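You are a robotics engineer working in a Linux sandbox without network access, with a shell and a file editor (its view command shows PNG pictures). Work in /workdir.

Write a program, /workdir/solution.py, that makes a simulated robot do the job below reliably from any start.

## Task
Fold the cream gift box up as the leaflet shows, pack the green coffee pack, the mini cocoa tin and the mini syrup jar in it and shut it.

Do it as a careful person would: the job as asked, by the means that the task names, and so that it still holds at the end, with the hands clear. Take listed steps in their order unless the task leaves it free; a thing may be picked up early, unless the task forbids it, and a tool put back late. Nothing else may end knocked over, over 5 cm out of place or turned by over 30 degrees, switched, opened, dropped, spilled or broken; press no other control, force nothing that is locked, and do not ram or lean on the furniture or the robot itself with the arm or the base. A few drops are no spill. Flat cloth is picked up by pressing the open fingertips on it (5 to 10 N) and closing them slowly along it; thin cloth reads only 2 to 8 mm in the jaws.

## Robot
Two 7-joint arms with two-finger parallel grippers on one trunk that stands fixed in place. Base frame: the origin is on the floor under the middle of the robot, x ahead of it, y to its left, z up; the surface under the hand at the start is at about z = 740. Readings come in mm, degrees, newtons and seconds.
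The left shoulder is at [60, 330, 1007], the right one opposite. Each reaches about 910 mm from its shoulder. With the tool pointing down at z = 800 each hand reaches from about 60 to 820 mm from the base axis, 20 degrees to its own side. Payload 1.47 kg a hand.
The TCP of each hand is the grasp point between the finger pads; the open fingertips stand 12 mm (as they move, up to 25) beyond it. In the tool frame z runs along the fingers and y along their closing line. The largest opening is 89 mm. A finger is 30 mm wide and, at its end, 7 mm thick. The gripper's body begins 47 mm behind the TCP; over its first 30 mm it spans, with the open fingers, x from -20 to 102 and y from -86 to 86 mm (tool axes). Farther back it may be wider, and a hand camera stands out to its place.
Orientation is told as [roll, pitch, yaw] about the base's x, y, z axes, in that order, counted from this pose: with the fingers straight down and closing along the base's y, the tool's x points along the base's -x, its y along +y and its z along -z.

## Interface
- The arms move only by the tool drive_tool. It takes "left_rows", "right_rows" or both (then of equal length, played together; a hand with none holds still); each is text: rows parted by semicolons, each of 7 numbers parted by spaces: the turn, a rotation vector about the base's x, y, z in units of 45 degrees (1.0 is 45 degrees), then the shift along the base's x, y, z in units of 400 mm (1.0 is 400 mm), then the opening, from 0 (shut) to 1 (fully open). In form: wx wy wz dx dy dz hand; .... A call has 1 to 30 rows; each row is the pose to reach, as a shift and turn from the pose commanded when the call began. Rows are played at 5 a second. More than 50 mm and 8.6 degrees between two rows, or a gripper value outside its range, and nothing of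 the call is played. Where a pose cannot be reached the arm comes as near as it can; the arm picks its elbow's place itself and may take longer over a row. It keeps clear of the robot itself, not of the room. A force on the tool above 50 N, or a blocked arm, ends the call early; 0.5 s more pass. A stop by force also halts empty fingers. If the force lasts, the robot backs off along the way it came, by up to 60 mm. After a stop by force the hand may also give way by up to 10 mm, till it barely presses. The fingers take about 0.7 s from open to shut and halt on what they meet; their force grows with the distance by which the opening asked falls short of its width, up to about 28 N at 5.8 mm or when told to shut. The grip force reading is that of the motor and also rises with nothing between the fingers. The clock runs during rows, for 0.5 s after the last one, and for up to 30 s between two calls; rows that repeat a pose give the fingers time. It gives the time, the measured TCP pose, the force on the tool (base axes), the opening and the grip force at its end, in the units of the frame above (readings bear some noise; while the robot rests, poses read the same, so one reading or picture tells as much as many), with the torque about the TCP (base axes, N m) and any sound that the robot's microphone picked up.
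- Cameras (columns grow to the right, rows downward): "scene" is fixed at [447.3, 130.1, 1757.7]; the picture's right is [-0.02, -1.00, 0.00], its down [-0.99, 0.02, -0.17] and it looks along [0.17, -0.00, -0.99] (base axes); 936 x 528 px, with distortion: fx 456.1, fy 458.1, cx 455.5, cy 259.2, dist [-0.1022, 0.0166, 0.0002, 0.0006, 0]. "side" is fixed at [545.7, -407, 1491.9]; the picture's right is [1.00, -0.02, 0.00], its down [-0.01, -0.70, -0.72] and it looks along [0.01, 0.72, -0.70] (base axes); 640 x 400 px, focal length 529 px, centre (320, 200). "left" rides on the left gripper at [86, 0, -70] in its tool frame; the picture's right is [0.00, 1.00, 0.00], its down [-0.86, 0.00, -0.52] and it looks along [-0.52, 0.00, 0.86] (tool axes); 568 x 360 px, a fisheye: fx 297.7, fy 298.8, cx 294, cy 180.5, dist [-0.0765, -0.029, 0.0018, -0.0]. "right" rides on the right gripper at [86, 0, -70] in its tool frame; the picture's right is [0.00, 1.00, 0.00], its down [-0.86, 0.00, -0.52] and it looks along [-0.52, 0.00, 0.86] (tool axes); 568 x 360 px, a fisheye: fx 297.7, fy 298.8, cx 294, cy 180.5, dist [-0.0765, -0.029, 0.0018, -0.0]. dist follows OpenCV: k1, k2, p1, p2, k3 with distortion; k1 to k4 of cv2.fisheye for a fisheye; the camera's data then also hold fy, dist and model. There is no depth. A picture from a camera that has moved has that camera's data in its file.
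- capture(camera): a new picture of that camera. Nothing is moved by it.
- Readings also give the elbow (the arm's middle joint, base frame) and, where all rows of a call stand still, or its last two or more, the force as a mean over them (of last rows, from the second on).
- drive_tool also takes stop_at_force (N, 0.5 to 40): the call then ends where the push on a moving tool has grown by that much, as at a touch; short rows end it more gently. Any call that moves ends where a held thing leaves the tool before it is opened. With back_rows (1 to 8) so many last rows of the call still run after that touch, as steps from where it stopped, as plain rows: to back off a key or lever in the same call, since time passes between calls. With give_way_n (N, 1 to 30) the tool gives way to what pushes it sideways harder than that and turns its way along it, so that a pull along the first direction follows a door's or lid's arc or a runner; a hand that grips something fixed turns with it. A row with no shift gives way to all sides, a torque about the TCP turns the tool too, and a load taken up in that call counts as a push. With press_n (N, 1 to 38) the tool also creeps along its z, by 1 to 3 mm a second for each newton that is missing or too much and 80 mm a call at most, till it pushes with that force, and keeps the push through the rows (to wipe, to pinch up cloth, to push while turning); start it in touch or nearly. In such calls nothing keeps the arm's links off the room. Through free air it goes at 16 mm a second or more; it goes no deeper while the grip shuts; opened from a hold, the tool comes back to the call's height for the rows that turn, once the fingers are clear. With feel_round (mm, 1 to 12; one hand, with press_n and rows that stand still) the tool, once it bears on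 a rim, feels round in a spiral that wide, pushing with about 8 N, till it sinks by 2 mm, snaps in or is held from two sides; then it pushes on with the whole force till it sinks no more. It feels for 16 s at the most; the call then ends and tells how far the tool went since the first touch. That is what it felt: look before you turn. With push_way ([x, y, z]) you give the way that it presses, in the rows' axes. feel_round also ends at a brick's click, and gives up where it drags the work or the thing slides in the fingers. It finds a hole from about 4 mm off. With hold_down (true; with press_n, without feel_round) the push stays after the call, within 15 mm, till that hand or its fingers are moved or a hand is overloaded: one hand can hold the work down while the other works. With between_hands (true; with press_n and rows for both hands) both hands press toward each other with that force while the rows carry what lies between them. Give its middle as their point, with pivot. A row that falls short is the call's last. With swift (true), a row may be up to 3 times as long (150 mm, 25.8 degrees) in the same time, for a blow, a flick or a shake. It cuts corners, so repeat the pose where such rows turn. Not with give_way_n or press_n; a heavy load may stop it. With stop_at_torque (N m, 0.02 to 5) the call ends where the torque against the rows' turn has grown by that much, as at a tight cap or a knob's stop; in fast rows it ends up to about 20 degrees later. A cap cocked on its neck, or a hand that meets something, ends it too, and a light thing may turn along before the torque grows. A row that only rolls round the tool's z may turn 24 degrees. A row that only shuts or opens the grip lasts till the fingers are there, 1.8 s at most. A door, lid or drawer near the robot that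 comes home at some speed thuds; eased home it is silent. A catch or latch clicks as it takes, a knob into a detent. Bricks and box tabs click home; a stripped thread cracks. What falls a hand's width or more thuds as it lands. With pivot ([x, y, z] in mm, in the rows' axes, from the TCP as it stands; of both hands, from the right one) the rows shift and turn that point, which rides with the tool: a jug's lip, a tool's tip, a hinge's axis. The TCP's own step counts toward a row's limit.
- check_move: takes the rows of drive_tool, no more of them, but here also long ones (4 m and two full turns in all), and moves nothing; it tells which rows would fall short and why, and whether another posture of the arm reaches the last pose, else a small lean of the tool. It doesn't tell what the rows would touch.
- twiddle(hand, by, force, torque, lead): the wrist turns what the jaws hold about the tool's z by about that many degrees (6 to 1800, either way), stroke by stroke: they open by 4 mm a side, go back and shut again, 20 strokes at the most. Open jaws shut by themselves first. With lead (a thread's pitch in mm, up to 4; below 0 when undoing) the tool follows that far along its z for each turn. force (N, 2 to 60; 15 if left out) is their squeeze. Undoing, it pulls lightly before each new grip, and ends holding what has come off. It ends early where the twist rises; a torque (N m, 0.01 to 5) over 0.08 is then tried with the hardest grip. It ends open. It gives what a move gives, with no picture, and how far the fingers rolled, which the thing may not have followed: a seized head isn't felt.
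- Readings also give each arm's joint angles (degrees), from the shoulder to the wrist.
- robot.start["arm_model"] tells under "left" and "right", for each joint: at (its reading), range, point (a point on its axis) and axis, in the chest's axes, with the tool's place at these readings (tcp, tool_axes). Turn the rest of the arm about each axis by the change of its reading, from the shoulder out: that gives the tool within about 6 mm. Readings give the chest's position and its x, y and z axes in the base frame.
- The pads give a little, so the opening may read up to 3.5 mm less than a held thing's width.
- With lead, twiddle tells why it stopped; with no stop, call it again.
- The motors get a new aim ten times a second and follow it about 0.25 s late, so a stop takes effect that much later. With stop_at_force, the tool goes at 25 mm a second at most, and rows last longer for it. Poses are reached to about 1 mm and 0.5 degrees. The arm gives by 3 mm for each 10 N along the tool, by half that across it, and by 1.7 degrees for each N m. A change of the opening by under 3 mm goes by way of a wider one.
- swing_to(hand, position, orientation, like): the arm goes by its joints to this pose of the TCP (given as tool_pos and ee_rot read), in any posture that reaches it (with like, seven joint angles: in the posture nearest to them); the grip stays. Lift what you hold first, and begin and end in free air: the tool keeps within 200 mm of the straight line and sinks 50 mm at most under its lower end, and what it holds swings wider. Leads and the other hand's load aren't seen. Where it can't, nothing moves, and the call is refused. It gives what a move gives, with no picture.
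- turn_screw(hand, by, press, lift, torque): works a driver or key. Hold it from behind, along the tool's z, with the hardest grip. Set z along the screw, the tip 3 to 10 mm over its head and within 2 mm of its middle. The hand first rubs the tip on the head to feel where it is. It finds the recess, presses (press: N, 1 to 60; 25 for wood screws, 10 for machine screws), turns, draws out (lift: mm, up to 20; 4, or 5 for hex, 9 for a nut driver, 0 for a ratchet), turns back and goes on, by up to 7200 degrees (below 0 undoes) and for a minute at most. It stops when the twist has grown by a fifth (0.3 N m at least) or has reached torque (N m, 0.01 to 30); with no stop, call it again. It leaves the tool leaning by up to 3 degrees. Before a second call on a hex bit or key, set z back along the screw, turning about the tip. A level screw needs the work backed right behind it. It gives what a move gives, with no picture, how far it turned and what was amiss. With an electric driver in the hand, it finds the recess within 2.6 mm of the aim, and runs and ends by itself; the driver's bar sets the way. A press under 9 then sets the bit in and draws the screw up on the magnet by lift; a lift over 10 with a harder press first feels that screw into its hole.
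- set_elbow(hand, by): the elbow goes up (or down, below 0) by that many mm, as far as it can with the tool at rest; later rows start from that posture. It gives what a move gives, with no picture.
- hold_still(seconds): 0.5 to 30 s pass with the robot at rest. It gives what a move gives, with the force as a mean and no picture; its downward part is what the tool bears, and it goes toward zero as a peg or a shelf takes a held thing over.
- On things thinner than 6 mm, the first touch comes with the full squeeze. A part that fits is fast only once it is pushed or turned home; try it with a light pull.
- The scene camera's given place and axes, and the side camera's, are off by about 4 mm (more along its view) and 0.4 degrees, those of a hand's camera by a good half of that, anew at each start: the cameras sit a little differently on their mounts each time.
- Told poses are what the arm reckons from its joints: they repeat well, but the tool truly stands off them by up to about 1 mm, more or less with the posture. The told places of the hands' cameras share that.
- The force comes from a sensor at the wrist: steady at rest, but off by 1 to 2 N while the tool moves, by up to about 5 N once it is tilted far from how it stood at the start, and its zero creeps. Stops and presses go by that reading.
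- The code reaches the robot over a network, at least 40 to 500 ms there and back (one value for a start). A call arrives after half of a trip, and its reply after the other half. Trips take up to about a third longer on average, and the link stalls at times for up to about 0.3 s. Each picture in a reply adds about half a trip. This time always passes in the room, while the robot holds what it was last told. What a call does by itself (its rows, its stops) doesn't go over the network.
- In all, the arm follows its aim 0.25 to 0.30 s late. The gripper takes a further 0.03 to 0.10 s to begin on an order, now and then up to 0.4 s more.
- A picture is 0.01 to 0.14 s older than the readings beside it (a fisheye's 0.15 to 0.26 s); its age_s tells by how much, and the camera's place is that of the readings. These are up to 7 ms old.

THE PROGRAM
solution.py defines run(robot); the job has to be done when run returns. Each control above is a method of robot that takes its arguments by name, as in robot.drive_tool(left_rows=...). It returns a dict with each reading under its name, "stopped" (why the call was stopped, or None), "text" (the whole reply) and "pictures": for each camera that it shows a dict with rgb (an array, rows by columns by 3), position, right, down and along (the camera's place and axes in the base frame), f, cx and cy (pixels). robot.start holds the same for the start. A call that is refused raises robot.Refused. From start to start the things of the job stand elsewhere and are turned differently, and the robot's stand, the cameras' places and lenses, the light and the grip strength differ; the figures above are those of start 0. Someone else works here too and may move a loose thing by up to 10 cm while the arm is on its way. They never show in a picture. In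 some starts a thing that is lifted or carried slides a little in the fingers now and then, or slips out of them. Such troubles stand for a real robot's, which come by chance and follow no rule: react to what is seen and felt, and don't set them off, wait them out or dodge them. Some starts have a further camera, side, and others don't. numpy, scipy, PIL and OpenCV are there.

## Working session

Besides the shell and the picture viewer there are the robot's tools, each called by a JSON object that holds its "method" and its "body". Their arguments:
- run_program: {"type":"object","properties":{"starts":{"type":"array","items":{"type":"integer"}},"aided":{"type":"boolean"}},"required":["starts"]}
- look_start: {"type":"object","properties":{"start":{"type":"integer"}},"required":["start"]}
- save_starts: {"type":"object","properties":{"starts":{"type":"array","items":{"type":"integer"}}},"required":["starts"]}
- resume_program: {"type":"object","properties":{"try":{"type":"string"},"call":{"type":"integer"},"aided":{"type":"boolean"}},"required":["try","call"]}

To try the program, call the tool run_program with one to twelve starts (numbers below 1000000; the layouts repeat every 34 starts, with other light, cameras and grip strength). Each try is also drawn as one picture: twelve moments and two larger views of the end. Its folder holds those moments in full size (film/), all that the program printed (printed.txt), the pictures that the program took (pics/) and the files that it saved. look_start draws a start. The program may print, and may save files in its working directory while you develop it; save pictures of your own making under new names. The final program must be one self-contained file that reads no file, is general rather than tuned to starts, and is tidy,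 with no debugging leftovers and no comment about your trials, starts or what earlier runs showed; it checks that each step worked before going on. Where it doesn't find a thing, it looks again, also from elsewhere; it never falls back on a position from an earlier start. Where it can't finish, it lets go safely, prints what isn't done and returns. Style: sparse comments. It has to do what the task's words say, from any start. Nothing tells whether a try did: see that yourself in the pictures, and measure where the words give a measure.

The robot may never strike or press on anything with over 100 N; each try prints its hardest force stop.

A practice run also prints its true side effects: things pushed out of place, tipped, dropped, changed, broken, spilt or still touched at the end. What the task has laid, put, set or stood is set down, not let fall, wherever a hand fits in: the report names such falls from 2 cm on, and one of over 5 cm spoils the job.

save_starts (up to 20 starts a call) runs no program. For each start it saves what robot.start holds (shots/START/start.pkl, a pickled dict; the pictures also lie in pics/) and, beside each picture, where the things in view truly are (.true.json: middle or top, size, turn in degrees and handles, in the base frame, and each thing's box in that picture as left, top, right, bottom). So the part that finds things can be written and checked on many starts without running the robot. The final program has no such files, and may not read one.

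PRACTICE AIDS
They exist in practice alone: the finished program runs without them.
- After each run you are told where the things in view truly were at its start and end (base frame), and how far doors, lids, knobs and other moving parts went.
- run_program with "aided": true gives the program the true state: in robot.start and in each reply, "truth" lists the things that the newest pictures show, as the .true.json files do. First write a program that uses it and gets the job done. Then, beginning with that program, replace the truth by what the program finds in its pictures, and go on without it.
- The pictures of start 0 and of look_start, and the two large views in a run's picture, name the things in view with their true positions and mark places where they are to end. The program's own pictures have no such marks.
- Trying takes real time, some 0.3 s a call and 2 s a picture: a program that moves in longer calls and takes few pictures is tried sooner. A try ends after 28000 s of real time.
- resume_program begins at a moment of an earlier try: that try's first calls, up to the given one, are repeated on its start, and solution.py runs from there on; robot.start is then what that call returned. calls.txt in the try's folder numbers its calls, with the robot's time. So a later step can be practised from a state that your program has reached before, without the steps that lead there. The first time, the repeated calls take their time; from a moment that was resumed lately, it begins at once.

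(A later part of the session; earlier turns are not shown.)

{"method": "run_program", "body": {"starts": [122,133,107,113,123,109,134,102], "aided": true}}

```text
start 122: the program ran to its end; ended at 652 s after 380 calls; force stops 0; side effects: none; picture: runs/065_start122/film.png
truly, at the start (base frame, mm): cream gift box middle [489.0, 233.0, 741.0], turned -70.0 degrees; green coffee pack middle [724.0, 505.0, 756.0], turned -91.0 degrees; cream gift box inside top [493.0, 234.0, 743.0], turned -70.0 degrees; mini cocoa tin middle [449.0, 559.0, 758.0], turned -128.0 degrees; mini syrup jar middle [541.0, 556.0, 760.0], turned -9.0 degrees; cream gift box left inner wall middle [429.0, 398.0, 741.0], turned to 0.0 degrees (shut 90.0, open 0.0); cream gift box right front ear middle [457.0, 101.0, 741.0], turned to -0.0 degrees (shut 90.0, open 0.0); cream gift box left front ear middle [380.0, 312.0, 741.0], turned to -0.0 degrees (shut 90.0, open 0.0); cream gift box left wall top middle [439.0, 372.0, 741.0], turned to -0.0 degrees (shut 90.0, open 0.0); cream gift box right outer wall middle [530.0, 121.0, 741.0], turned to -0.0 degrees (shut 90.0, open 0.0); cream gift box right wall top middle [540.0, 94.0, 741.0], turned to -0.0 degrees (shut 90.0, open 0.0); cream gift box left outer wall middle [448.0, 345.0, 741.0], turned to -0.0 degrees (shut 90.0, open 0.0); cream gift box right inner wall middle [550.0, 68.0, 741.0], turned to 0.0 degrees (shut 90.0, open 0.0); cream gift box front wall middle [417.0, 206.0, 741.0], turned to 0.0 degrees (shut 90.0, open 0.0); cream gift box right back ear middle [599.0, 154.0, 741.0], turned to 0.0 degrees (shut 90.0, open 0.0); cream gift box left back ear middle [522.0, 364.0, 741.0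], turned to 0.0 degrees (shut 90.0, open 0.0)
truly, at the end (base frame, mm): cream gift box middle [460.0, 85.0, 741.0], turned -89.0 degrees; green coffee pack middle [464.0, 137.0, 759.0], turned -86.0 degrees; cream gift box inside top [464.0, 85.0, 743.0], turned -89.0 degrees; mini cocoa tin middle [482.0, 79.0, 761.0], turned -156.0 degrees; mini syrup jar middle [443.0, 37.0, 763.0], turned -67.0 degrees; cream gift box left wall top middle [458.0, 175.0, 792.0], turned to 91.6 degrees (shut 90.0, open 0.0); cream gift box left front ear middle [426.0, 174.0, 768.0], turned to 89.4 degrees (shut 90.0, open 0.0); cream gift box left lid wing middle [458.0, 167.0, 774.0], turned to 88.7 degrees (shut 90.0, open 0.0); cream gift box left outer wall middle [458.0, 178.0, 767.0], turned to 89.4 degrees (shut 90.0, open 0.0); cream gift box left inner wall middle [458.0, 171.0, 768.0], turned to 87.6 degrees (shut 90.0, open 0.0); cream gift box left back ear middle [487.0, 175.0, 765.0], turned to 89.4 degrees (shut 90.0, open 0.0); cream gift box lid middle [460.0, 85.0, 792.0], turned to 88.7 degrees (shut 90.0, open 0.0); cream gift box tuck flap middle [410.0, 84.0, 770.0], turned to 90.2 degrees (shut 90.0, open 0.0); cream gift box front wall middle [406.0, 84.0, 767.0], turned to 84.2 degrees (shut 90.0, open 0.0); cream gift box back wall middle [510.0, 85.0, 767.0], turned to 91.5 degrees (shut 90.0, open 0.0); cream gift box right wall top middle [461.0, -6.0, 792.0], turned to 92.9 degrees (shut 90.0, open 0.0)
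truly, parts that move: cream gift box left inner wall turns from 90 (shut) to 0 (open) degrees: 0 at the start, 0 to 109.2 on the way, 87.6 at the end; cream gift box right front ear turns from 90 (shut) to 0 (open) degrees: -0 at the start, -0 to 158.2 on the way, 89.4 at the end; cream gift box left front ear turns from 90 (shut) to 0 (open) degrees: -0 at the start, -0 to 154.9 on the way, 89.4 at the end; cream gift box left wall top turns from 90 (shut) to 0 (open) degrees: -0 at the start, -0 to 96.4 on the way, 91.6 at the end; cream gift box right outer wall turns from 90 (shut) to 0 (open) degrees: -0 at the start, -0 to 90.5 on the way, 89.4 at the end; cream gift box right wall top turns from 90 (shut) to 0 (open) degrees: -0 at the start, -0 to 95 on the way, 92.9 at the end; cream gift box left outer wall turns from 90 (shut) to 0 (open) degrees: -0 at the start, -0 to 90.1 on the way, 89.4 at the end; cream gift box right inner wall turns from 90 (shut) to 0 (open) degrees: 0 at the start, 0 to 100.7 on the way, 86.3 at the end

start 133: the program ran to its end; ended at 801 s after 394 calls; force stops 0; side effects: none; picture: runs/065_start133/film.png
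truly, at the start (base frame, mm): cream gift box middle [402.0, 176.0, 741.0], turned -91.0 degrees; green coffee pack middle [547.0, 383.0, 756.0], turned -175.0 degrees; cream gift box inside top [406.0, 175.0, 743.0], turned -91.0 degrees; mini cocoa tin middle [481.0, 501.0, 758.0], turned 40.0 degrees; mini syrup jar middle [470.0, 404.0, 760.0], turned 119.0 degrees; cream gift box right back ear middle [476.0, 62.0, 741.0], turned to 0.0 degrees (shut 90.0, open 0.0); cream gift box left inner wall middle [404.0, 351.0, 741.0], turned to 0.0 degrees (shut 90.0, open 0.0); cream gift box right outer wall middle [400.0, 57.0, 741.0], turned to -0.0 degrees (shut 90.0, open 0.0); cream gift box right wall top middle [400.0, 28.0, 741.0], turned to -0.0 degrees (shut 90.0, open 0.0); cream gift box right inner wall middle [400.0, 0.0, 741.0], turned to 0.0 degrees (shut 90.0, open 0.0); cream gift box left wall top middle [403.0, 323.0, 741.0], turned to -0.0 degrees (shut 90.0, open 0.0); cream gift box right lid wing middle [554.0, 73.0, 741.0], turned to 0.0 degrees (shut 90.0, open 0.0); cream gift box left front ear middle [327.0, 289.0, 741.0], turned to -0.0 degrees (shut 90.0, open 0.0); cream gift box left outer wall middle [403.0, 295.0, 741.0], turned to -0.0 degrees (shut 90.0, open 0.0); cream gift box back wall middle [479.0, 175.0, 741.0], turned to -0.0 degrees (shut 90.0, open 0.0); cream gift box right front ear middle [325.0, 64.0, 741.0], turned to -0.0 degrees (shut 90.0, open 0.0)
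truly, at the end (base frame, mm): cream gift box middle [413.0, 3.0, 741.0], turned -90.0 degrees; green coffee pack middle [416.0, 50.0, 759.0], turned 90.0 degrees; cream gift box inside top [417.0, 3.0, 743.0], turned -90.0 degrees; mini cocoa tin middle [434.0, -6.0, 761.0], turned -47.0 degrees; mini syrup jar middle [397.0, -45.0, 763.0], turned 90.0 degrees; cream gift box left wall top middle [414.0, 93.0, 793.0], turned to 88.8 degrees (shut 90.0, open 0.0); cream gift box left front ear middle [381.0, 93.0, 768.0], turned to 89.4 degrees (shut 90.0, open 0.0); cream gift box left outer wall middle [414.0, 96.0, 767.0], turned to 89.4 degrees (shut 90.0, open 0.0); cream gift box left lid wing middle [413.0, 84.0, 774.0], turned to 90.5 degrees (shut 90.0, open 0.0); cream gift box left inner wall middle [414.0, 89.0, 768.0], turned to 90.4 degrees (shut 90.0, open 0.0); cream gift box left back ear middle [442.0, 93.0, 765.0], turned to 89.4 degrees (shut 90.0, open 0.0); cream gift box right wall top middle [413.0, -88.0, 793.0], turned to 90.3 degrees (shut 90.0, open 0.0); cream gift box lid middle [414.0, 3.0, 792.0], turned to 89.2 degrees (shut 90.0, open 0.0); cream gift box right front ear middle [381.0, -88.0, 768.0], turned to 89.4 degrees (shut 90.0, open 0.0); cream gift box tuck flap middle [364.0, 2.0, 769.0], turned to 89.7 degrees (shut 90.0, open 0.0); cream gift box front wall middle [359.0, 3.0, 767.0], turned to 83.6 degrees (shut 90.0, open 0.0)
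truly, parts that move: cream gift box right back ear turns from 90 (shut) to 0 (open) degrees: 0 at the start, -0.6 to 150.3 on the way, 89.4 at the end; cream gift box left inner wall turns from 90 (shut) to 0 (open) degrees: 0 at the start, 0 to 109.4 on the way, 90.4 at the end; cream gift box right outer wall turns from 90 (shut) to 0 (open) degrees: -0 at the start, -0 to 90.5 on the way, 89.4 at the end; cream gift box right wall top turns from 90 (shut) to 0 (open) degrees: -0 at the start, -0 to 93 on the way, 90.3 at the end; cream gift box right inner wall turns from 90 (shut) to 0 (open) degrees: 0 at the start, 0 to 105.8 on the way, 88.9 at the end; cream gift box left wall top turns from 90 (shut) to 0 (open) degrees: -0 at the start, -0 to 93.3 on the way, 88.8 at the end; cream gift box right lid wing turns from 90 (shut) to 0 (open) degrees: 0 at the start, -1.3 to 172 on the way, 91.3 at the end; cream gift box left front ear turns from 90 (shut) to 0 (open) degrees: -0 at the start, -0 to 156.4 on the way, 89.4 at the end

start 107: the program ran to its end; ended at 795 s after 390 calls; force stops 0; side effects: none; picture: runs/065_start107/film.png
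truly, at the start (base frame, mm): cream gift box middle [494.0, -12.0, 741.0], turned -148.0 degrees; green coffee pack middle [422.0, 346.0, 756.0], turned -147.0 degrees; cream gift box inside top [496.0, -16.0, 743.0], turned -148.0 degrees; mini cocoa tin middle [347.0, 435.0, 758.0], turned 59.0 degrees; mini syrup jar middle [350.0, 246.0, 760.0], turned -25.0 degrees; cream gift box right outer wall middle [394.0, -76.0, 741.0], turned to -0.0 degrees (shut 90.0, open 0.0); cream gift box back wall middle [535.0, -78.0, 741.0], turned to -0.0 degrees (shut 90.0, open 0.0); cream gift box right back ear middle [440.0, -136.0, 741.0], turned to 0.0 degrees (shut 90.0, open 0.0); cream gift box right wall top middle [369.0, -91.0, 741.0], turned to -0.0 degrees (shut 90.0, open 0.0); cream gift box front wall middle [453.0, 52.0, 741.0], turned to 0.0 degrees (shut 90.0, open 0.0); cream gift box right front ear middle [359.0, -8.0, 741.0], turned to -0.0 degrees (shut 90.0, open 0.0); cream gift box right inner wall middle [345.0, -106.0, 741.0], turned to -0.0 degrees (shut 90.0, open 0.0); cream gift box right lid wing middle [491.0, -196.0, 741.0], turned to 0.0 degrees (shut 90.0, open 0.0); cream gift box lid middle [576.0, -141.0, 741.0], turned to -0.0 degrees (shut 90.0, open 0.0); cream gift box left outer wall middle [595.0, 51.0, 741.0], turned to -0.0 degrees (shut 90.0, open 0.0); cream gift box left back ear middle [629.0, -17.0, 741.0], turned to 0.0 degrees (shut 90.0, open 0.0)
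truly, at the end (base frame, mm): cream gift box middle [454.0, -37.0, 741.0], turned -89.0 degrees; green coffee pack middle [459.0, 11.0, 759.0], turned 91.0 degrees; cream gift box inside top [458.0, -37.0, 743.0], turned -89.0 degrees; mini cocoa tin middle [477.0, -44.0, 761.0], turned 0.0 degrees; mini syrup jar middle [440.0, -85.0, 763.0], turned -55.0 degrees; cream gift box left wall top middle [453.0, 53.0, 793.0], turned to 90.5 degrees (shut 90.0, open 0.0); cream gift box left front ear middle [421.0, 53.0, 768.0], turned to 89.4 degrees (shut 90.0, open 0.0); cream gift box right wall top middle [455.0, -127.0, 792.0], turned to 92.2 degrees (shut 90.0, open 0.0); cream gift box right front ear middle [423.0, -128.0, 768.0], turned to 89.4 degrees (shut 90.0, open 0.0); cream gift box left outer wall middle [453.0, 56.0, 767.0], turned to 89.4 degrees (shut 90.0, open 0.0); cream gift box left lid wing middle [453.0, 45.0, 773.0], turned to 90.9 degrees (shut 90.0, open 0.0); cream gift box left inner wall middle [453.0, 49.0, 768.0], turned to 88.7 degrees (shut 90.0, open 0.0); cream gift box right outer wall middle [455.0, -131.0, 767.0], turned to 89.4 degrees (shut 90.0, open 0.0); cream gift box right lid wing middle [454.0, -119.0, 773.0], turned to 90.5 degrees (shut 90.0, open 0.0); cream gift box right inner wall middle [455.0, -124.0, 768.0], turned to 86.9 degrees (shut 90.0, open 0.0); cream gift box left back ear middle [482.0, 53.0, 765.0], turned to 89.4 degrees (shut 90.0, open 0.0)
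truly, parts that move: cream gift box right outer wall turns from 90 (shut) to 0 (open) degrees: -0 at the start, -0 to 90.5 on the way, 89.4 at the end; cream gift box back wall turns from 90 (shut) to 0 (open) degrees: -0 at the start, -0 to 139.4 on the way, 91.5 at the end; cream gift box right back ear turns from 90 (shut) to 0 (open) degrees: 0 at the start, -0.7 to 150.3 on the way, 89.4 at the end; cream gift box right wall top turns from 90 (shut) to 0 (open) degrees: -0 at the start, -0 to 94.4 on the way, 92.2 at the end; cream gift box front wall turns from 90 (shut) to 0 (open) degrees: 0 at the start, 0 to 91.7 on the way, 84.1 at the end; cream gift box right front ear turns from 90 (shut) to 0 (open) degrees: -0 at the start, -0 to 153.5 on the way, 89.4 at the end; cream gift box right inner wall turns from 90 (shut) to 0 (open) degrees: -0 at the start, -0 to 101.3 on the way, 86.9 at the end; cream gift box right lid wing turns from 90 (shut) to 0 (open) degrees: 0 at the start, -1.3 to 172 on the way, 90.5 at the end

start 113: the program ran to its end; ended at 976 s after 596 calls; force stops 0; side effects: none; picture: runs/065_start113/film.png
truly, at the start (base frame, mm): cream gift box middle [490.0, 14.0, 741.0], turned 142.0 degrees; green coffee pack middle [601.0, 379.0, 756.0], turned 5.0 degrees; cream gift box inside top [487.0, 11.0, 743.0], turned 142.0 degrees; mini cocoa tin middle [376.0, 337.0, 758.0], turned -2.0 degrees; mini syrup jar middle [477.0, 388.0, 760.0], turned 118.0 degrees; cream gift box back wall middle [442.0, -47.0, 741.0], turned to -0.0 degrees (shut 90.0, open 0.0); cream gift box lid middle [396.0, -106.0, 741.0], turned to -0.0 degrees (shut 90.0, open 0.0); cream gift box left back ear middle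 [531.0, -115.0, 741.0], turned to 0.0 degrees (shut 90.0, open 0.0); cream gift box left lid wing middle [474.0, -169.0, 741.0], turned to 0.0 degrees (shut 90.0, open 0.0); cream gift box left outer wall middle [583.0, -59.0, 741.0], turned to -0.0 degrees (shut 90.0, open 0.0); cream gift box right back ear middle [355.0, 24.0, 741.0], turned to 0.0 degrees (shut 90.0, open 0.0); cream gift box right lid wing middle [316.0, -45.0, 741.0], turned to 0.0 degrees (shut 90.0, open 0.0); cream gift box left wall top middle [606.0, -77.0, 741.0], turned to -0.0 degrees (shut 90.0, open 0.0); cream gift box front wall middle [537.0, 75.0, 741.0], turned to 0.0 degrees (shut 90.0, open 0.0); cream gift box tuck flap middle [351.0, -162.0, 741.0], turned to -0.0 degrees (shut 90.0, open 0.0); cream gift box right outer wall middle [396.0, 87.0, 741.0], turned to -0.0 degrees (shut 90.0, open 0.0)
truly, at the end (base frame, mm): cream gift box middle [474.0, -40.0, 741.0], turned -87.0 degrees; green coffee pack middle [476.0, 8.0, 759.0], turned -85.0 degrees; cream gift box inside top [478.0, -40.0, 743.0], turned -87.0 degrees; cream gift box left wall top middle [470.0, 50.0, 793.0], turned to 85.9 degrees (shut 90.0, open 0.0); cream gift box right wall top middle [479.0, -130.0, 793.0], turned to 87.5 degrees (shut 90.0, open 0.0); cream gift box left front ear middle [438.0, 48.0, 768.0], turned to 89.4 degrees (shut 90.0, open 0.0); cream gift box right front ear middle [446.0, -132.0, 768.0], turned to 89.4 degrees (shut 90.0, open 0.0); cream gift box left outer wall middle [470.0, 53.0, 767.0], turned to 89.4 degrees (shut 90.0, open 0.0); cream gift box left lid wing middle [470.0, 42.0, 774.0], turned to 89.9 degrees (shut 90.0, open 0.0); cream gift box left inner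 wall middle [470.0, 46.0, 768.0], turned to 93.3 degrees (shut 90.0, open 0.0); cream gift box right outer wall middle [479.0, -134.0, 767.0], turned to 89.4 degrees (shut 90.0, open 0.0); cream gift box right lid wing middle [478.0, -122.0, 774.0], turned to 89.8 degrees (shut 90.0, open 0.0); cream gift box right inner wall middle [479.0, -127.0, 768.0], turned to 91.7 degrees (shut 90.0, open 0.0); cream gift box left back ear middle [499.0, 51.0, 765.0], turned to 89.4 degrees (shut 90.0, open 0.0); cream gift box right back ear middle [507.0, -129.0, 765.0], turned to 89.4 degrees (shut 90.0, open 0.0); cream gift box lid middle [475.0, -40.0, 792.0], turned to 89.1 degrees (shut 90.0, open 0.0)
truly, parts that move: cream gift box back wall turns from 90 (shut) to 0 (open) degrees: -0 at the start, -0 to 140 on the way, 91.4 at the end; cream gift box lid turns from 90 (shut) to 0 (open) degrees: -0 at the start, -1.3 to 89.1 on the way, 89.1 at the end; cream gift box left back ear turns from 90 (shut) to 0 (open) degrees: 0 at the start, -5.4 to 152.9 on the way, 89.4 at the end; cream gift box left lid wing turns from 90 (shut) to 0 (open) degrees: 0 at the start, 0 to 172 on the way, 89.9 at the end; cream gift box left outer wall turns from 90 (shut) to 0 (open) degrees: -0 at the start, -0 to 90.5 on the way, 89.4 at the end; cream gift box right back ear turns from 90 (shut) to 0 (open) degrees: 0 at the start, -0.7 to 150.7 on the way, 89.4 at the end; cream gift box right lid wing turns from 90 (shut) to 0 (open) degrees: 0 at the start, -1.3 to 172 on the way, 89.8 at the end; cream gift box left wall top turns from 90 (shut) to 0 (open) degrees: -0 at the start, -0 to 98.2 on the way, 85.9 at the end

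start 123: the program ran to its end; ended at 529 s after 296 calls; force stops 0; side effects: none; picture: runs/065_start123/film.png
truly, at the start (base frame, mm): cream gift box middle [601.0, 145.0, 741.0], turned 28.0 degrees; green coffee pack middle [780.0, 438.0, 756.0], turned -94.0 degrees; cream gift box inside top [599.0, 148.0, 743.0], turned 28.0 degrees; mini cocoa tin middle [660.0, 414.0, 758.0], turned 177.0 degrees; mini syrup jar middle [725.0, 319.0, 760.0], turned 59.0 degrees; cream gift box left front ear middle [539.0, 25.0, 741.0], turned to -0.0 degrees (shut 90.0, open 0.0); cream gift box left wall top middle [471.0, 75.0, 741.0], turned to -0.0 degrees (shut 90.0, open 0.0); cream gift box left inner wall middle [447.0, 61.0, 741.0], turned to 0.0 degrees (shut 90.0, open 0.0); cream gift box left outer wall middle [497.0, 88.0, 741.0], turned to -0.0 degrees (shut 90.0, open 0.0); cream gift box left back ear middle [467.0, 158.0, 741.0], turned to 0.0 degrees (shut 90.0, open 0.0); cream gift box front wall middle [638.0, 77.0, 741.0], turned to 0.0 degrees (shut 90.0, open 0.0); cream gift box back wall middle [565.0, 213.0, 741.0], turned to -0.0 degrees (shut 90.0, open 0.0); cream gift box left lid wing middle [440.0, 232.0, 741.0], turned to 0.0 degrees (shut 90.0, open 0.0); cream gift box right front ear middle [736.0, 132.0, 741.0], turned to -0.0 degrees (shut 90.0, open 0.0); cream gift box lid middle [529.0, 279.0, 741.0], turned to -0.0 degrees (shut 90.0, open 0.0); cream gift box tuck flap middle [495.0, 342.0, 741.0], turned to -0.0 degrees (shut 90.0, open 0.0)
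truly, at the end (base frame, mm): cream gift box middle [483.0, 18.0, 741.0], turned -90.0 degrees; green coffee pack middle [843.0, 492.0, 756.0], turned -97.0 degrees; cream gift box inside top [487.0, 18.0, 743.0], turned -90.0 degrees; mini cocoa tin middle [660.0, 414.0, 758.0], turned 177.0 degrees; mini syrup jar middle [725.0, 319.0, 760.0], turned 59.0 degrees; cream gift box left lid wing middle [543.0, 118.0, 843.0], turned to 0.7 degrees (shut 90.0, open 0.0); cream gift box left wall top middle [483.0, 108.0, 792.0], turned to 92.6 degrees (shut 90.0, open 0.0); cream gift box left front ear middle [451.0, 108.0, 768.0], turned to 89.4 degrees (shut 90.0, open 0.0); cream gift box left outer wall middle [483.0, 111.0, 767.0], turned to 89.4 degrees (shut 90.0, open 0.0); cream gift box left inner wall middle [483.0, 104.0, 767.0], turned to 86.6 degrees (shut 90.0, open 0.0); cream gift box left back ear middle [514.0, 108.0, 767.0], turned to 89.4 degrees (shut 90.0, open 0.0); cream gift box tuck flap middle [549.0, 18.0, 914.0], turned to -0.4 degrees (shut 90.0, open 0.0); cream gift box front wall middle [430.0, 17.0, 767.0], turned to 84.6 degrees (shut 90.0, open 0.0); cream gift box lid middle [543.0, 18.0, 842.0], turned to 0.1 degrees (shut 90.0, open 0.0); cream gift box right lid wing middle [543.0, -82.0, 843.0], turned to 0.1 degrees (shut 90.0, open 0.0); cream gift box right wall top middle [484.0, -73.0, 792.0], turned to 92.7 degrees (shut 90.0, open 0.0)
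truly, parts that move: cream gift box left front ear turns from 90 (shut) to 0 (open) degrees: -0 at the start, -0 to 150.5 on the way, 89.4 at the end; cream gift box left wall top turns from 90 (shut) to 0 (open) degrees: -0 at the start, -0 to 97.2 on the way, 92.6 at the end; cream gift box left inner wall turns from 90 (shut) to 0 (open) degrees: 0 at the start, 0 to 108.9 on the way, 86.6 at the end; cream gift box left outer wall turns from 90 (shut) to 0 (open) degrees: -0 at the start, -0 to 90.5 on the way, 89.4 at the end; cream gift box left back ear turns from 90 (shut) to 0 (open) degrees: 0 at the start, -5.5 to 152.1 on the way, 89.4 at the end; cream gift box front wall turns from 90 (shut) to 0 (open) degrees: 0 at the start, 0 to 91.8 on the way, 84.6 at the end; cream gift box back wall turns from 90 (shut) to 0 (open) degrees: -0 at the start, -0.1 to 140.1 on the way, 85.3 at the end; cream gift box left lid wing turns from 90 (shut) to 0 (open) degrees: 0 at the start, 0 to 0.9 on the way, 0.7 at the end

start 109: the program ran to its end; ended at 767 s after 376 calls; force stops 0; side effects: none; picture: runs/065_start109/film.png
truly, at the start (base frame, mm): cream gift box middle [573.0, 46.0, 741.0], turned -52.0 degrees; green coffee pack middle [767.0, 472.0, 756.0], turned 118.0 degrees; cream gift box inside top [576.0, 49.0, 743.0], turned -52.0 degrees; mini cocoa tin middle [585.0, 355.0, 758.0], turned 16.0 degrees; mini syrup jar middle [544.0, 501.0, 760.0], turned 52.0 degrees; cream gift box front wall middle [512.0, -1.0, 741.0], turned to 0.0 degrees (shut 90.0, open 0.0); cream gift box left front ear middle [444.0, 87.0, 741.0], turned to -0.0 degrees (shut 90.0, open 0.0); cream gift box right front ear middle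 [583.0, -88.0, 741.0], turned to -0.0 degrees (shut 90.0, open 0.0); cream gift box left outer wall middle [499.0, 140.0, 741.0], turned to -0.0 degrees (shut 90.0, open 0.0); cream gift box right outer wall middle [646.0, -47.0, 741.0], turned to -0.0 degrees (shut 90.0, open 0.0); cream gift box left wall top middle [481.0, 162.0, 741.0], turned to -0.0 degrees (shut 90.0, open 0.0); cream gift box right wall top middle [664.0, -70.0, 741.0], turned to 0.0 degrees (shut 90.0, open 0.0); cream gift box back wall middle [633.0, 94.0, 741.0], turned to -0.0 degrees (shut 90.0, open 0.0); cream gift box left inner wall middle [464.0, 184.0, 741.0], turned to -0.0 degrees (shut 90.0, open 0.0); cream gift box right inner wall middle [682.0, -92.0, 741.0], turned to 0.0 degrees (shut 90.0, open 0.0); cream gift box left back ear middle [562.0, 181.0, 741.0], turned to 0.0 degrees (shut 90.0, open 0.0)
truly, at the end (base frame, mm): cream gift box middle [471.0, 19.0, 741.0], turned -89.0 degrees; green coffee pack middle [474.0, 71.0, 759.0], turned 94.0 degrees; cream gift box inside top [475.0, 19.0, 743.0], turned -89.0 degrees; mini cocoa tin middle [493.0, 11.0, 761.0], turned -10.0 degrees; mini syrup jar middle [458.0, -27.0, 763.0], turned -38.0 degrees; cream gift box left wall top middle [470.0, 109.0, 793.0], turned to 89.6 degrees (shut 90.0, open 0.0); cream gift box left front ear middle [438.0, 108.0, 768.0], turned to 89.4 degrees (shut 90.0, open 0.0); cream gift box left outer wall middle [470.0, 112.0, 767.0], turned to 89.4 degrees (shut 90.0, open 0.0); cream gift box left lid wing middle [469.0, 100.0, 774.0], turned to 91.3 degrees (shut 90.0, open 0.0); cream gift box left inner wall middle [470.0, 105.0, 768.0], turned to 89.6 degrees (shut 90.0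, open 0.0); cream gift box left back ear middle [498.0, 109.0, 765.0], turned to 89.4 degrees (shut 90.0, open 0.0); cream gift box tuck flap middle [422.0, 18.0, 770.0], turned to 90.0 degrees (shut 90.0, open 0.0); cream gift box lid middle [471.0, 19.0, 792.0], turned to 88.9 degrees (shut 90.0, open 0.0); cream gift box front wall middle [417.0, 18.0, 767.0], turned to 83.7 degrees (shut 90.0, open 0.0); cream gift box right wall top middle [472.0, -71.0, 792.0], turned to 90.8 degrees (shut 90.0, open 0.0); cream gift box right front ear middle [440.0, -72.0, 768.0], turned to 89.4 degrees (shut 90.0, open 0.0)
truly, parts that move: cream gift box front wall turns from 90 (shut) to 0 (open) degrees: 0 at the start, 0 to 92.2 on the way, 83.7 at the end; cream gift box left front ear turns from 90 (shut) to 0 (open) degrees: -0 at the start, -0 to 152 on the way, 89.4 at the end; cream gift box right front ear turns from 90 (shut) to 0 (open) degrees: -0 at the start, -0 to 161.5 on the way, 89.4 at the end; cream gift box left outer wall turns from 90 (shut) to 0 (open) degrees: -0 at the start, -0 to 90.5 on the way, 89.4 at the end; cream gift box right outer wall turns from 90 (shut) to 0 (open) degrees: -0 at the start, -0 to 90.5 on the way, 89.4 at the end; cream gift box left wall top turns from 90 (shut) to 0 (open) degrees: -0 at the start, -0 to 98.1 on the way, 89.6 at the end; cream gift box right wall top turns from 90 (shut) to 0 (open) degrees: 0 at the start, 0 to 93.4 on the way, 90.8 at the end; cream gift box back wall turns from 90 (shut) to 0 (open) degrees: -0 at the start, -0 to 139.7 on the way, 91.5 at the end

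start 134: the program ran to its end; ended at 586 s after 376 calls; force stops 0; side effects: none; picture: runs/065_start134/film.png
truly, at the start (base frame, mm): cream gift box middle [581.0, 76.0, 741.0], turned -67.0 degrees; green coffee pack middle [465.0, 355.0, 756.0], turned 172.0 degrees; cream gift box inside top [584.0, 78.0, 743.0], turned -67.0 degrees; mini cocoa tin middle [740.0, 475.0, 758.0], turned 20.0 degrees; mini syrup jar middle [667.0, 381.0, 760.0], turned -17.0 degrees; cream gift box right front ear middle [554.0, -57.0, 741.0], turned to -0.0 degrees (shut 90.0, open 0.0); cream gift box right outer wall middle [627.0, -34.0, 741.0], turned to -0.0 degrees (shut 90.0, open 0.0); cream gift box right wall top middle [638.0, -60.0, 741.0], turned to -0.0 degrees (shut 90.0, open 0.0); cream gift box right inner wall middle [648.0, -86.0, 741.0], turned to 0.0 degrees (shut 90.0, open 0.0); cream gift box front wall middle [510.0, 47.0, 741.0], turned to 0.0 degrees (shut 90.0, open 0.0); cream gift box right back ear middle [694.0, 2.0, 741.0], turned to 0.0 degrees (shut 90.0, open 0.0); cream gift box back wall middle [652.0, 106.0, 741.0], turned to -0.0 degrees (shut 90.0, open 0.0); cream gift box left front ear middle [468.0, 150.0, 741.0], turned to -0.0 degrees (shut 90.0, open 0.0); cream gift box right lid wing middle [761.0, 43.0, 741.0], turned to 0.0 degrees (shut 90.0, open 0.0); cream gift box left outer wall middle [535.0, 186.0, 741.0], turned to -0.0 degrees (shut 90.0, open 0.0); cream gift box lid middle [722.0, 135.0, 741.0], turned to -0.0 degrees (shut 90.0, open 0.0)
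truly, at the end (base frame, mm): cream gift box middle [483.0, 32.0, 741.0], turned -87.0 degrees; green coffee pack middle [486.0, 77.0, 759.0], turned 94.0 degrees; cream gift box inside top [487.0, 32.0, 743.0], turned -87.0 degrees; mini cocoa tin middle [510.0, 20.0, 761.0], turned -9.0 degrees; mini syrup jar middle [472.0, -21.0, 763.0], turned -45.0 degrees; cream gift box left wall top middle [478.0, 122.0, 793.0], turned to 90.4 degrees (shut 90.0, open 0.0); cream gift box left front ear middle [447.0, 120.0, 768.0], turned to 89.4 degrees (shut 90.0, open 0.0); cream gift box left outer wall middle [478.0, 125.0, 767.0], turned to 89.4 degrees (shut 90.0, open 0.0); cream gift box left lid wing middle [478.0, 114.0, 774.0], turned to 89.6 degrees (shut 90.0, open 0.0); cream gift box left inner wall middle [479.0, 118.0, 768.0], turned to 88.8 degrees (shut 90.0, open 0.0); cream gift box left back ear middle [507.0, 123.0, 765.0], turned to 89.4 degrees (shut 90.0, open 0.0); cream gift box tuck flap middle [434.0, 29.0, 769.0], turned to 89.8 degrees (shut 90.0, open 0.0); cream gift box lid middle [484.0, 32.0, 792.0], turned to 89.2 degrees (shut 90.0, open 0.0); cream gift box front wall middle [429.0, 29.0, 767.0], turned to 84.1 degrees (shut 90.0, open 0.0); cream gift box back wall middle [534.0, 34.0, 767.0], turned to 91.5 degrees (shut 90.0, open 0.0); cream gift box right wall top middle [488.0, -59.0, 792.0], turned to 92.6 degrees (shut 90.0, open 0.0)
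truly, parts that move: cream gift box right front ear turns from 90 (shut) to 0 (open) degrees: -0 at the start, -0 to 151.3 on the way, 89.4 at the end; cream gift box right outer wall turns from 90 (shut) to 0 (open) degrees: -0 at the start, -0 to 90.5 on the way, 89.4 at the end; cream gift box right wall top turns from 90 (shut) to 0 (open) degrees: -0 at the start, -0 to 94.8 on the way, 92.6 at the end; cream gift box right inner wall turns from 90 (shut) to 0 (open) degrees: 0 at the start, 0 to 104 on the way, 86.6 at the end; cream gift box front wall turns from 90 (shut) to 0 (open) degrees: 0 at the start, 0 to 91.3 on the way, 84.1 at the end; cream gift box right back ear turns from 90 (shut) to 0 (open) degrees: 0 at the start, -0.8 to 150.3 on the way, 89.4 at the end; cream gift box back wall turns from 90 (shut) to 0 (open) degrees: -0 at the start, -0 to 139.7 on the way, 91.5 at the end; cream gift box left front ear turns from 90 (shut) to 0 (open) degrees: -0 at the start, -0 to 152.7 on the way, 89.4 at the end

start 102: the program ran to its end; ended at 642 s after 399 calls; force stops 0; side effects: none; picture: runs/065_start102/film.png
truly, at the start (base frame, mm): cream gift box middle [500.0, 100.0, 741.0], turned -89.0 degrees; green coffee pack middle [675.0, 408.0, 756.0], turned -120.0 degrees; cream gift box inside top [504.0, 100.0, 743.0], turned -89.0 degrees; mini cocoa tin middle [722.0, 264.0, 758.0], turned 23.0 degrees; mini syrup jar middle [490.0, 388.0, 760.0], turned 74.0 degrees; cream gift box right front ear middle [428.0, -14.0, 741.0], turned to -0.0 degrees (shut 90.0, open 0.0); cream gift box right wall top middle [504.0, -48.0, 741.0], turned to -0.0 degrees (shut 90.0, open 0.0); cream gift box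 right outer wall middle [503.0, -19.0, 741.0], turned to -0.0 degrees (shut 90.0, open 0.0); cream gift box right inner wall middle [505.0, -76.0, 741.0], turned to 0.0 degrees (shut 90.0, open 0.0); cream gift box front wall middle [424.0, 98.0, 741.0], turned to 0.0 degrees (shut 90.0, open 0.0); cream gift box left inner wall middle [496.0, 276.0, 741.0], turned to 0.0 degrees (shut 90.0, open 0.0); cream gift box right back ear middle [579.0, -10.0, 741.0], turned to 0.0 degrees (shut 90.0, open 0.0); cream gift box left front ear middle [422.0, 210.0, 741.0], turned to -0.0 degrees (shut 90.0, open 0.0); cream gift box left wall top middle [497.0, 248.0, 741.0], turned to -0.0 degrees (shut 90.0, open 0.0); cream gift box left outer wall middle [497.0, 219.0, 741.0], turned to -0.0 degrees (shut 90.0, open 0.0); cream gift box back wall middle [577.0, 102.0, 741.0], turned to -0.0 degrees (shut 90.0, open 0.0)
truly, at the end (base frame, mm): cream gift box middle [464.0, -34.0, 741.0], turned -89.0 degrees; green coffee pack middle [468.0, 15.0, 759.0], turned 92.0 degrees; cream gift box inside top [468.0, -34.0, 743.0], turned -89.0 degrees; mini cocoa tin middle [485.0, -42.0, 761.0], turned -13.0 degrees; mini syrup jar middle [450.0, -83.0, 763.0], turned 16.0 degrees; cream gift box left wall top middle [463.0, 56.0, 793.0], turned to 89.9 degrees (shut 90.0, open 0.0); cream gift box left front ear middle [431.0, 56.0, 768.0], turned to 89.4 degrees (shut 90.0, open 0.0); cream gift box right wall top middle [465.0, -124.0, 792.0], turned to 91.7 degrees (shut 90.0, open 0.0); cream gift box left outer wall middle [463.0, 59.0, 767.0], turned to 89.4 degrees (shut 90.0, open 0.0); cream gift box right front ear middle [433.0, -125.0, 768.0], turned to 89.4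 degrees (shut 90.0, open 0.0); cream gift box left lid wing middle [463.0, 48.0, 773.0], turned to 89.1 degrees (shut 90.0, open 0.0); cream gift box left inner wall middle [463.0, 52.0, 768.0], turned to 89.3 degrees (shut 90.0, open 0.0); cream gift box right outer wall middle [465.0, -128.0, 767.0], turned to 89.4 degrees (shut 90.0, open 0.0); cream gift box left back ear middle [491.0, 56.0, 765.0], turned to 89.4 degrees (shut 90.0, open 0.0); cream gift box right lid wing middle [465.0, -116.0, 773.0], turned to 89.1 degrees (shut 90.0, open 0.0); cream gift box right inner wall middle [465.0, -121.0, 768.0], turned to 87.5 degrees (shut 90.0, open 0.0)
truly, parts that move: cream gift box right front ear turns from 90 (shut) to 0 (open) degrees: -0 at the start, -0 to 155.2 on the way, 89.4 at the end; cream gift box right wall top turns from 90 (shut) to 0 (open) degrees: -0 at the start, -0 to 94.1 on the way, 91.7 at the end; cream gift box right outer wall turns from 90 (shut) to 0 (open) degrees: -0 at the start, -0 to 90.5 on the way, 89.4 at the end; cream gift box right inner wall turns from 90 (shut) to 0 (open) degrees: 0 at the start, 0 to 102.6 on the way, 87.5 at the end; cream gift box front wall turns from 90 (shut) to 0 (open) degrees: 0 at the start, 0 to 91.6 on the way, 84 at the end; cream gift box left inner wall turns from 90 (shut) to 0 (open) degrees: 0 at the start, 0 to 105.6 on the way, 89.3 at the end; cream gift box right back ear turns from 90 (shut) to 0 (open) degrees: 0 at the start, -0.8 to 149.8 on the way, 89.4 at the end; cream gift box left front ear turns from 90 (shut) to 0 (open) degrees: -0 at the start, -0 to 151.8 on the way, 89.4 at the end
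```

```bash
cd /workdir && python3 tmp/rep.py 065
```

```text
# 065_start102
  edge at 6.5 F56/56 F56/56 B66/66 Lo37/35 loc(e0,-0deg,s0.33)@127 Ro36/36 B85/62 F92/91 loc(e1,-0deg,s0.28)@193 
  ! call 205 stopped in row 11 (right hand): the held thing left the tool; the commanded pose is now th {}
  resync -0.6 R@205 down at -2.0 
  ! call 263 stopped in row 13 (left hand): the held thing left the tool; the commanded pose is now the {}
  resync 89.3 L@263 
  Trouble in the step "pack the cocoa tin": the cocoa tin slipped out of the fingers
  down at 4.0 loc(e2,-1deg,s0.29)@296 down at -2.0 Rw91/89 Lw92/89 low4[shut the lid]@389 lid angle 88 [97.5 97.5 92.9 86.4 85.  82.5  
  The box is folded, packed and shut.
 
  forces>33: []  0
# 065_start107
  edge at 6.5 F57/56 F57/56 B66/67 Lo38/36 Ro36/38 B86/62 loc(e1,-0deg,s0.27)@162 F90/91 
  ! call 170 stopped in row 11 (left hand): the held thing left the tool; the commanded pose is now the {}
  resync -0.6 L@170 resync 5.6 R @197 down at 0.0 loc(e1,-0deg,s0.31)@263 down at 4.0 down at -2.0 Rw90/91 Lw94/91 lid angle 88 [96.4 96.5 90.9 84.1 84.4 82.   
  The box is folded, packed and shut.
 
  forces>33: []  0
# 065_start109
  edge at 5.0 F54/54 F54/54 B67/68 loc(e0,0deg,s0.32)@97 Lo41/37 loc(e2,-1deg,s0.18)@121 Ro36/39 loc(e1,0deg,s0.33)@138 B87/64 loc(e18,-4deg,s0.09)@163 F90/91 loc(e1,-0deg,s0.08)@191 loc(e2,0deg,s0.27)@199 down at -2.0 loc(e0,1deg,s0.25)@259 down at 4.0 loc(e2,-0deg,s0.22)@281 down at -2.0 Rw90/91 Lw93/91 lid angle 88 [64.1 64.4 61.9 56.5 52.6 50.6  
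  The box is folded, packed and shut.
 
  forces>33: []  0
# 065_start113
  edge at 3.5 F59/59 F59/59 
  ! call 57 stopped in row 5 (right hand): the held thing left the tool; the commanded pose is now the {}
  resync 0.5 R @57 
  ! call 58 stopped in row 2 (right hand): the held thing left the tool; the commanded pose is now the {}
  resync 0.6 R @58 F54/58 B65/67 Lo38/36 Ro36/34 B78/62 B69/70 B78/70 B69/70 loc(e7,0deg,s0.46)@200 B78/70 B69/70 
  Trouble in the step "lock the left wall": the back wall could not be drawn upright
  loc(e6,0deg,s0.50)@235 F54/43 loc(e6,0deg,s0.51)@243 loc(e11,0deg,s0.27)@257 loc(e14,-0deg,s0.37)@266 
  ! call 270 stopped in row 3 (right hand): the force on the tool changed by as much as was asked; the  {}
  resync 12.6 R@270 
  Trouble in the step "lock the left wall": a move was stopped: stopped in row 3 (right hand): the force on the tool changed by as much as was asked; the commanded pose now lies on the row's l
  loc(e6,-0deg,s0.47)@281 F54/43 loc(e6,-0deg,s0.46)@287 loc(e9,1deg,s0.27)@301 loc(e7,-2deg,s0.42)@310 B78/63 B69/63 loc(e6,-1deg,s0.48)@337 B81/63 loc(e10,0deg,s0.52)@362 F90/91 
  ! call 405 stopped in row 11 (right hand): the held thing left the tool; the commanded pose is now th {}
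  resync -0.7 R@405 down at -2.0 down at 2.0 
  Trouble in the step "pack the syrup jar": the syrup jar is not in the fingers: they read 0.0 mm
  down at -2.0 resync 4.1 L @527 Rw88/90 Lw90/90 lid angle 88 [76.  75.4 75.7 74.8 76.4 76.3  
  The box is folded, packed and shut.
 
  forces>33: [(347, 'R', 33)] (347, 'R', 33) 1
# 065_start122
  edge at 6.5 F57/57 F57/57 B66/67 Lo40/35 low2[turn in the right ears]@108 loc(e1,-0deg,s0.33)@117 Ro36/37 B85/62 loc(e1,-0deg,s0.30)@158 F84/91 loc(e1,-0deg,s0.21)@184 down at 0.0 down at 4.0 loc(e2,0deg,s0.32)@281 down at -2.0 Rw92/90 Lw92/89 lid angle 88 [98.2 98.2 93.5 89.2 87.1 83.7  
  The box is folded, packed and shut.
 
  forces>33: []  0
# 065_start123
  edge at 9.5 F57/57 F57/57 F54/54 B68/68 Lo36/35 Ro36/35 B87/62 F91/91 loc(e1,0deg,s0.23)@209 loc(e1,0deg,s0.31)@217 
  Trouble in the step "pack the coffee pack": the coffee pack is not in the fingers: they read 0.0 mm
  low-500[pack the coffee pack]@267 
  Trouble in the step "pack the coffee pack": the left arm has no room for its next move
  low-500[pack the coffee pack]@280 
  Trouble in the step "pack the coffee pack": the left arm has no room for its next move
  low-500[pack the coffee pack]@293 
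  Trouble in the step "pack the coffee pack": the left arm has no room for its next move
  
  Not done: pack the coffee pack, pack the cocoa tin, pack the syrup jar, bend the tuck flap, fold the right wing, fold the left wing, shut the lid
 
  forces>33: []  0
# 065_start133
  edge at 8.0 F55/55 F55/55 B68/69 Lo39/38 low2[turn in the right ears]@110 Ro36/37 B88/63 loc(e1,0deg,s0.33)@158 F95/91 loc(e1,0deg,s0.27)@184 down at -2.0 
  Trouble in the step "pack the cocoa tin": the cocoa tin is not in the fingers: they read 0.0 mm
  down at 6.0 down at -2.0 Rw92/91 Lw91/91 lid angle 88 [95.9 95.9 90.8 84.6 81.1 81.7  
  The box is folded, packed and shut.
 
  forces>33: []  0
# 065_start134
  edge at 5.0 F55/55 F56/55 B66/66 Lo36/35 loc(e1,-0deg,s0.33)@121 Ro36/35 B87/61 F90/90 loc(e2,0deg,s0.23)@189 loc(e3,0deg,s0.30)@197 loc(e5,1deg,s0.51)@232 down at -2.0 down at 4.0 down at -2.0 Rw89/89 Lw92/90 low2[shut the lid]@368 lid angle 84 [49.7 50.3 44.  38.  34.3 30.7  
  The box is folded, packed and shut.
 
  forces>33: []  0
```

```bash
cd /workdir && cat lg.sh mon.sh; W=200 ./lg.sh 065_start123 | tail -50; ls runs/065_start123/pics | tail -30
```

```text
#!/bin/bash
# ./lg.sh [run prefix] [from pattern]: compact log
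cd /workdir/runs; d=$(ls -d ${1:-[0-9]}* | sort -n | tail -1); echo $d
grep -v "swing \(left\|right\)${X:+\|$X}" $d/log.txt | sed -n "/${2:-.}/,\$p" | sed -E '/^(plan|==|spot)/s/ (F\[|[A-Za-z]+[=~]|box\[).*//; s/ [A-Za-z]+~-?[0-9]+//g' | cut -c1-${W:-200}; tail -3 $d/printed.txt
#!/bin/bash
# ./mon.sh RUNDIR name... : montage of pics/NAME.png into tmp/a.png
cd /workdir/runs/$1; shift; python3 - "$@" <<'P'
import cv2,sys,numpy as np,os
ims=[]
for n in sys.argv[1:]:
    f=[k for k in (n+'.png','pics/'+n+'.png','film/'+n+'.png') if os.path.exists(k)]
    if not f: continue
    i=cv2.imread(f[0])
    if i.shape[0]==360: i=i[::-1,::-1]
    if i.shape[0]==528: i=i[100:400,230:710]
    i=cv2.resize(i,(512,320)).copy(); cv2.putText(i,n,(5,20),0,.7,(0,255,255),2); ims.append(i)
c=2 if len(ims)<=4 else 3
while len(ims)%c: ims.append(ims[0]*0)
cv2.imwrite('/workdir/tmp/a.png',np.vstack([np.hstack(ims[k:k+c]) for k in range(0,len(ims),c)]))
P
== lock the right wall c207 t360
locate [482.6  17.7] 0.2 share 0.23/0.23 c209 t360 Lfe=89 Lo=89 Lt=94 Li=85 Rfe=90 Rbe=90 Ro=31 box[482, 17, 742] 0 t0
plan 0 least 24 L c209 t360
take side wall L c212 t367 F[ 0.  -1.3  0.1] gap9.8/27.4 Lfe=90 Lbe=89 Lo=90 Lt=94 Li=86 Rfe=90 Rbe=90 Ro=31 box[482, 17, 742] 0 t0
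locate [483.   18.1] 0.2 share 0.31/0.31 c217 t371 F=85 Lfe=89 Lbe=89 Lo=90 Lt=94 Li=86 Rfe=78 Rbe=76 box[482, 17, 741] 0 t0
plan 0 least 27 R c217 t371
down R c220 t383 F[0.1 1.1 1.4] gap36.3/0.3 Lfe=89 Lbe=89 Lo=90 Lt=94 Li=86 Rfe=90 Rbe=89 Ro=88 Rt=95 Ri=55 box[484, 17, 741] 0 t0
squeezed R c222 t388 F[-0.7  0.   2.9] gap9.8/5.9 Lfe=89 Lbe=89 Lo=90 Lt=94 Li=86 Rfe=90 Rbe=90 Ro=90 Rt=72 Ri=108 box[484, 17, 741] 0 t0
   ! call 223  {'heard': 'click'}
drawn R c227 t393 F[0.2 1.2 8.6] gap9.8/7.7 Lfe=89 Lbe=89 Lo=90 Lt=94 Li=86 Rfe=89 Rbe=89 Ro=90 Rt=82 Ri=99 box[484, 17, 741] 0 t0
let go R c230 t398 F[-0.2  0.1 -0.1] gap0.0/22.6 Lfe=89 Lbe=89 Lo=90 Lt=94 Li=86 Rfe=89 Rbe=89 Ro=89 Rt=82 Ri=98 box[484, 17, 741] 0 t0
rim at 55.8 R c236 t404 F[-2.2 -0.9 16.6] gap0.0/22.4 Lfe=89 Lbe=89 Lo=90 Lt=94 Li=86 Rfe=90 Rbe=90 Ro=90 Rt=93 Ri=86 box[484, 17, 741] 0 t0
plan 0 least 60 swing R c239 t408
== pack the coffee pack c242 t417
spot coffee pack [779.  437.5] -4 0.36 c243 t417
plan 0 least 33 swing L c243 t417
spot coffee pack [777.8 437.8] 176 0.63 c247 t427
plan 0 least 20 swing L c247 t427
spot coffee pack [777.7 439.1] -5 0.47 c251 t433
take coffee pack L c254 t440 F[ 0.1  0.4 -0.2] gap0.0/18.9 Lbe=89 Lo=89 Lt=93 Rfe=89 Rbe=89 Ro=89 Rt=93 Ri=86 box[483, 18, 741] 0 t0
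Trouble in the step "pack the coffee pack": the coffee pack is not in the fingers: they read 0.0 mm
plan 0 least 29 swing L c256 t442
== pack the coffee pack c259 t451
spot coffee pack [840.1 491.2] 174 0.18 c260 t451
plan 1 least 49 L c260 t451
spot coffee pack [842.4 493. ] 173 0.20 c262 t455
plan 0 least 51 swing L c263 t455
spot coffee pack [842.  492.6] -7 0.59 c267 t465
plan 0 least -500 L c267 t465
Trouble in the step "pack the coffee pack": the left arm has no room for its next move
plan 0 least 47 swing L c267 t465
== pack the coffee pack c270 t476
spot coffee pack [841.6 491. ] 175 0.18 c271 t476
plan 1 least 33 swing L c271 t476
spot coffee pack [843.1 492.6] 173 0.27 c275 t482
plan 0 least 31 swing L c276 t482
spot coffee pack [842.  492.4] -7 0.55 c280 t491
plan 0 least -500 L c280 t491
Trouble in the step "pack the coffee pack": the left arm has no room for its next move
plan 0 least 48 swing L c280 t491
== pack the coffee pack c283 t502
spot coffee pack [842.  492.2] 173 0.12 c284 t502
plan 1 least 33 swing L c284 t502
spot coffee pack [841.8 492.2] 174 0.21 c288 t509
plan 0 least 32 swing L c289 t509
spot coffee pack [840.8 491.9] -6 0.54 c293 t518
plan 0 least -500 L c293 t518
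Trouble in the step "pack the coffee pack": the left arm has no room for its next move
plan 0 least 47 swing L c293 t518
Not done: pack the coffee pack, pack the cocoa tin, pack the syrup jar, bend the tuck flap, fold the right wing, fold the left wing, shut the lid
276_scene.json
276_scene.png
280_left.json
280_left.png
284_left.json
284_left.png
294_scene.json
294_scene.png
296_left.json
296_left.png
297_scene.json
297_scene.png
301_left.json
301_left.png
305_scene.json
305_scene.png
309_left.json
309_left.png
310_scene.json
310_scene.png
314_left.json
314_left.png
318_scene.json
318_scene.png
322_left.json
322_left.png
323_scene.json
323_scene.png
327_left.json
327_left.png
```

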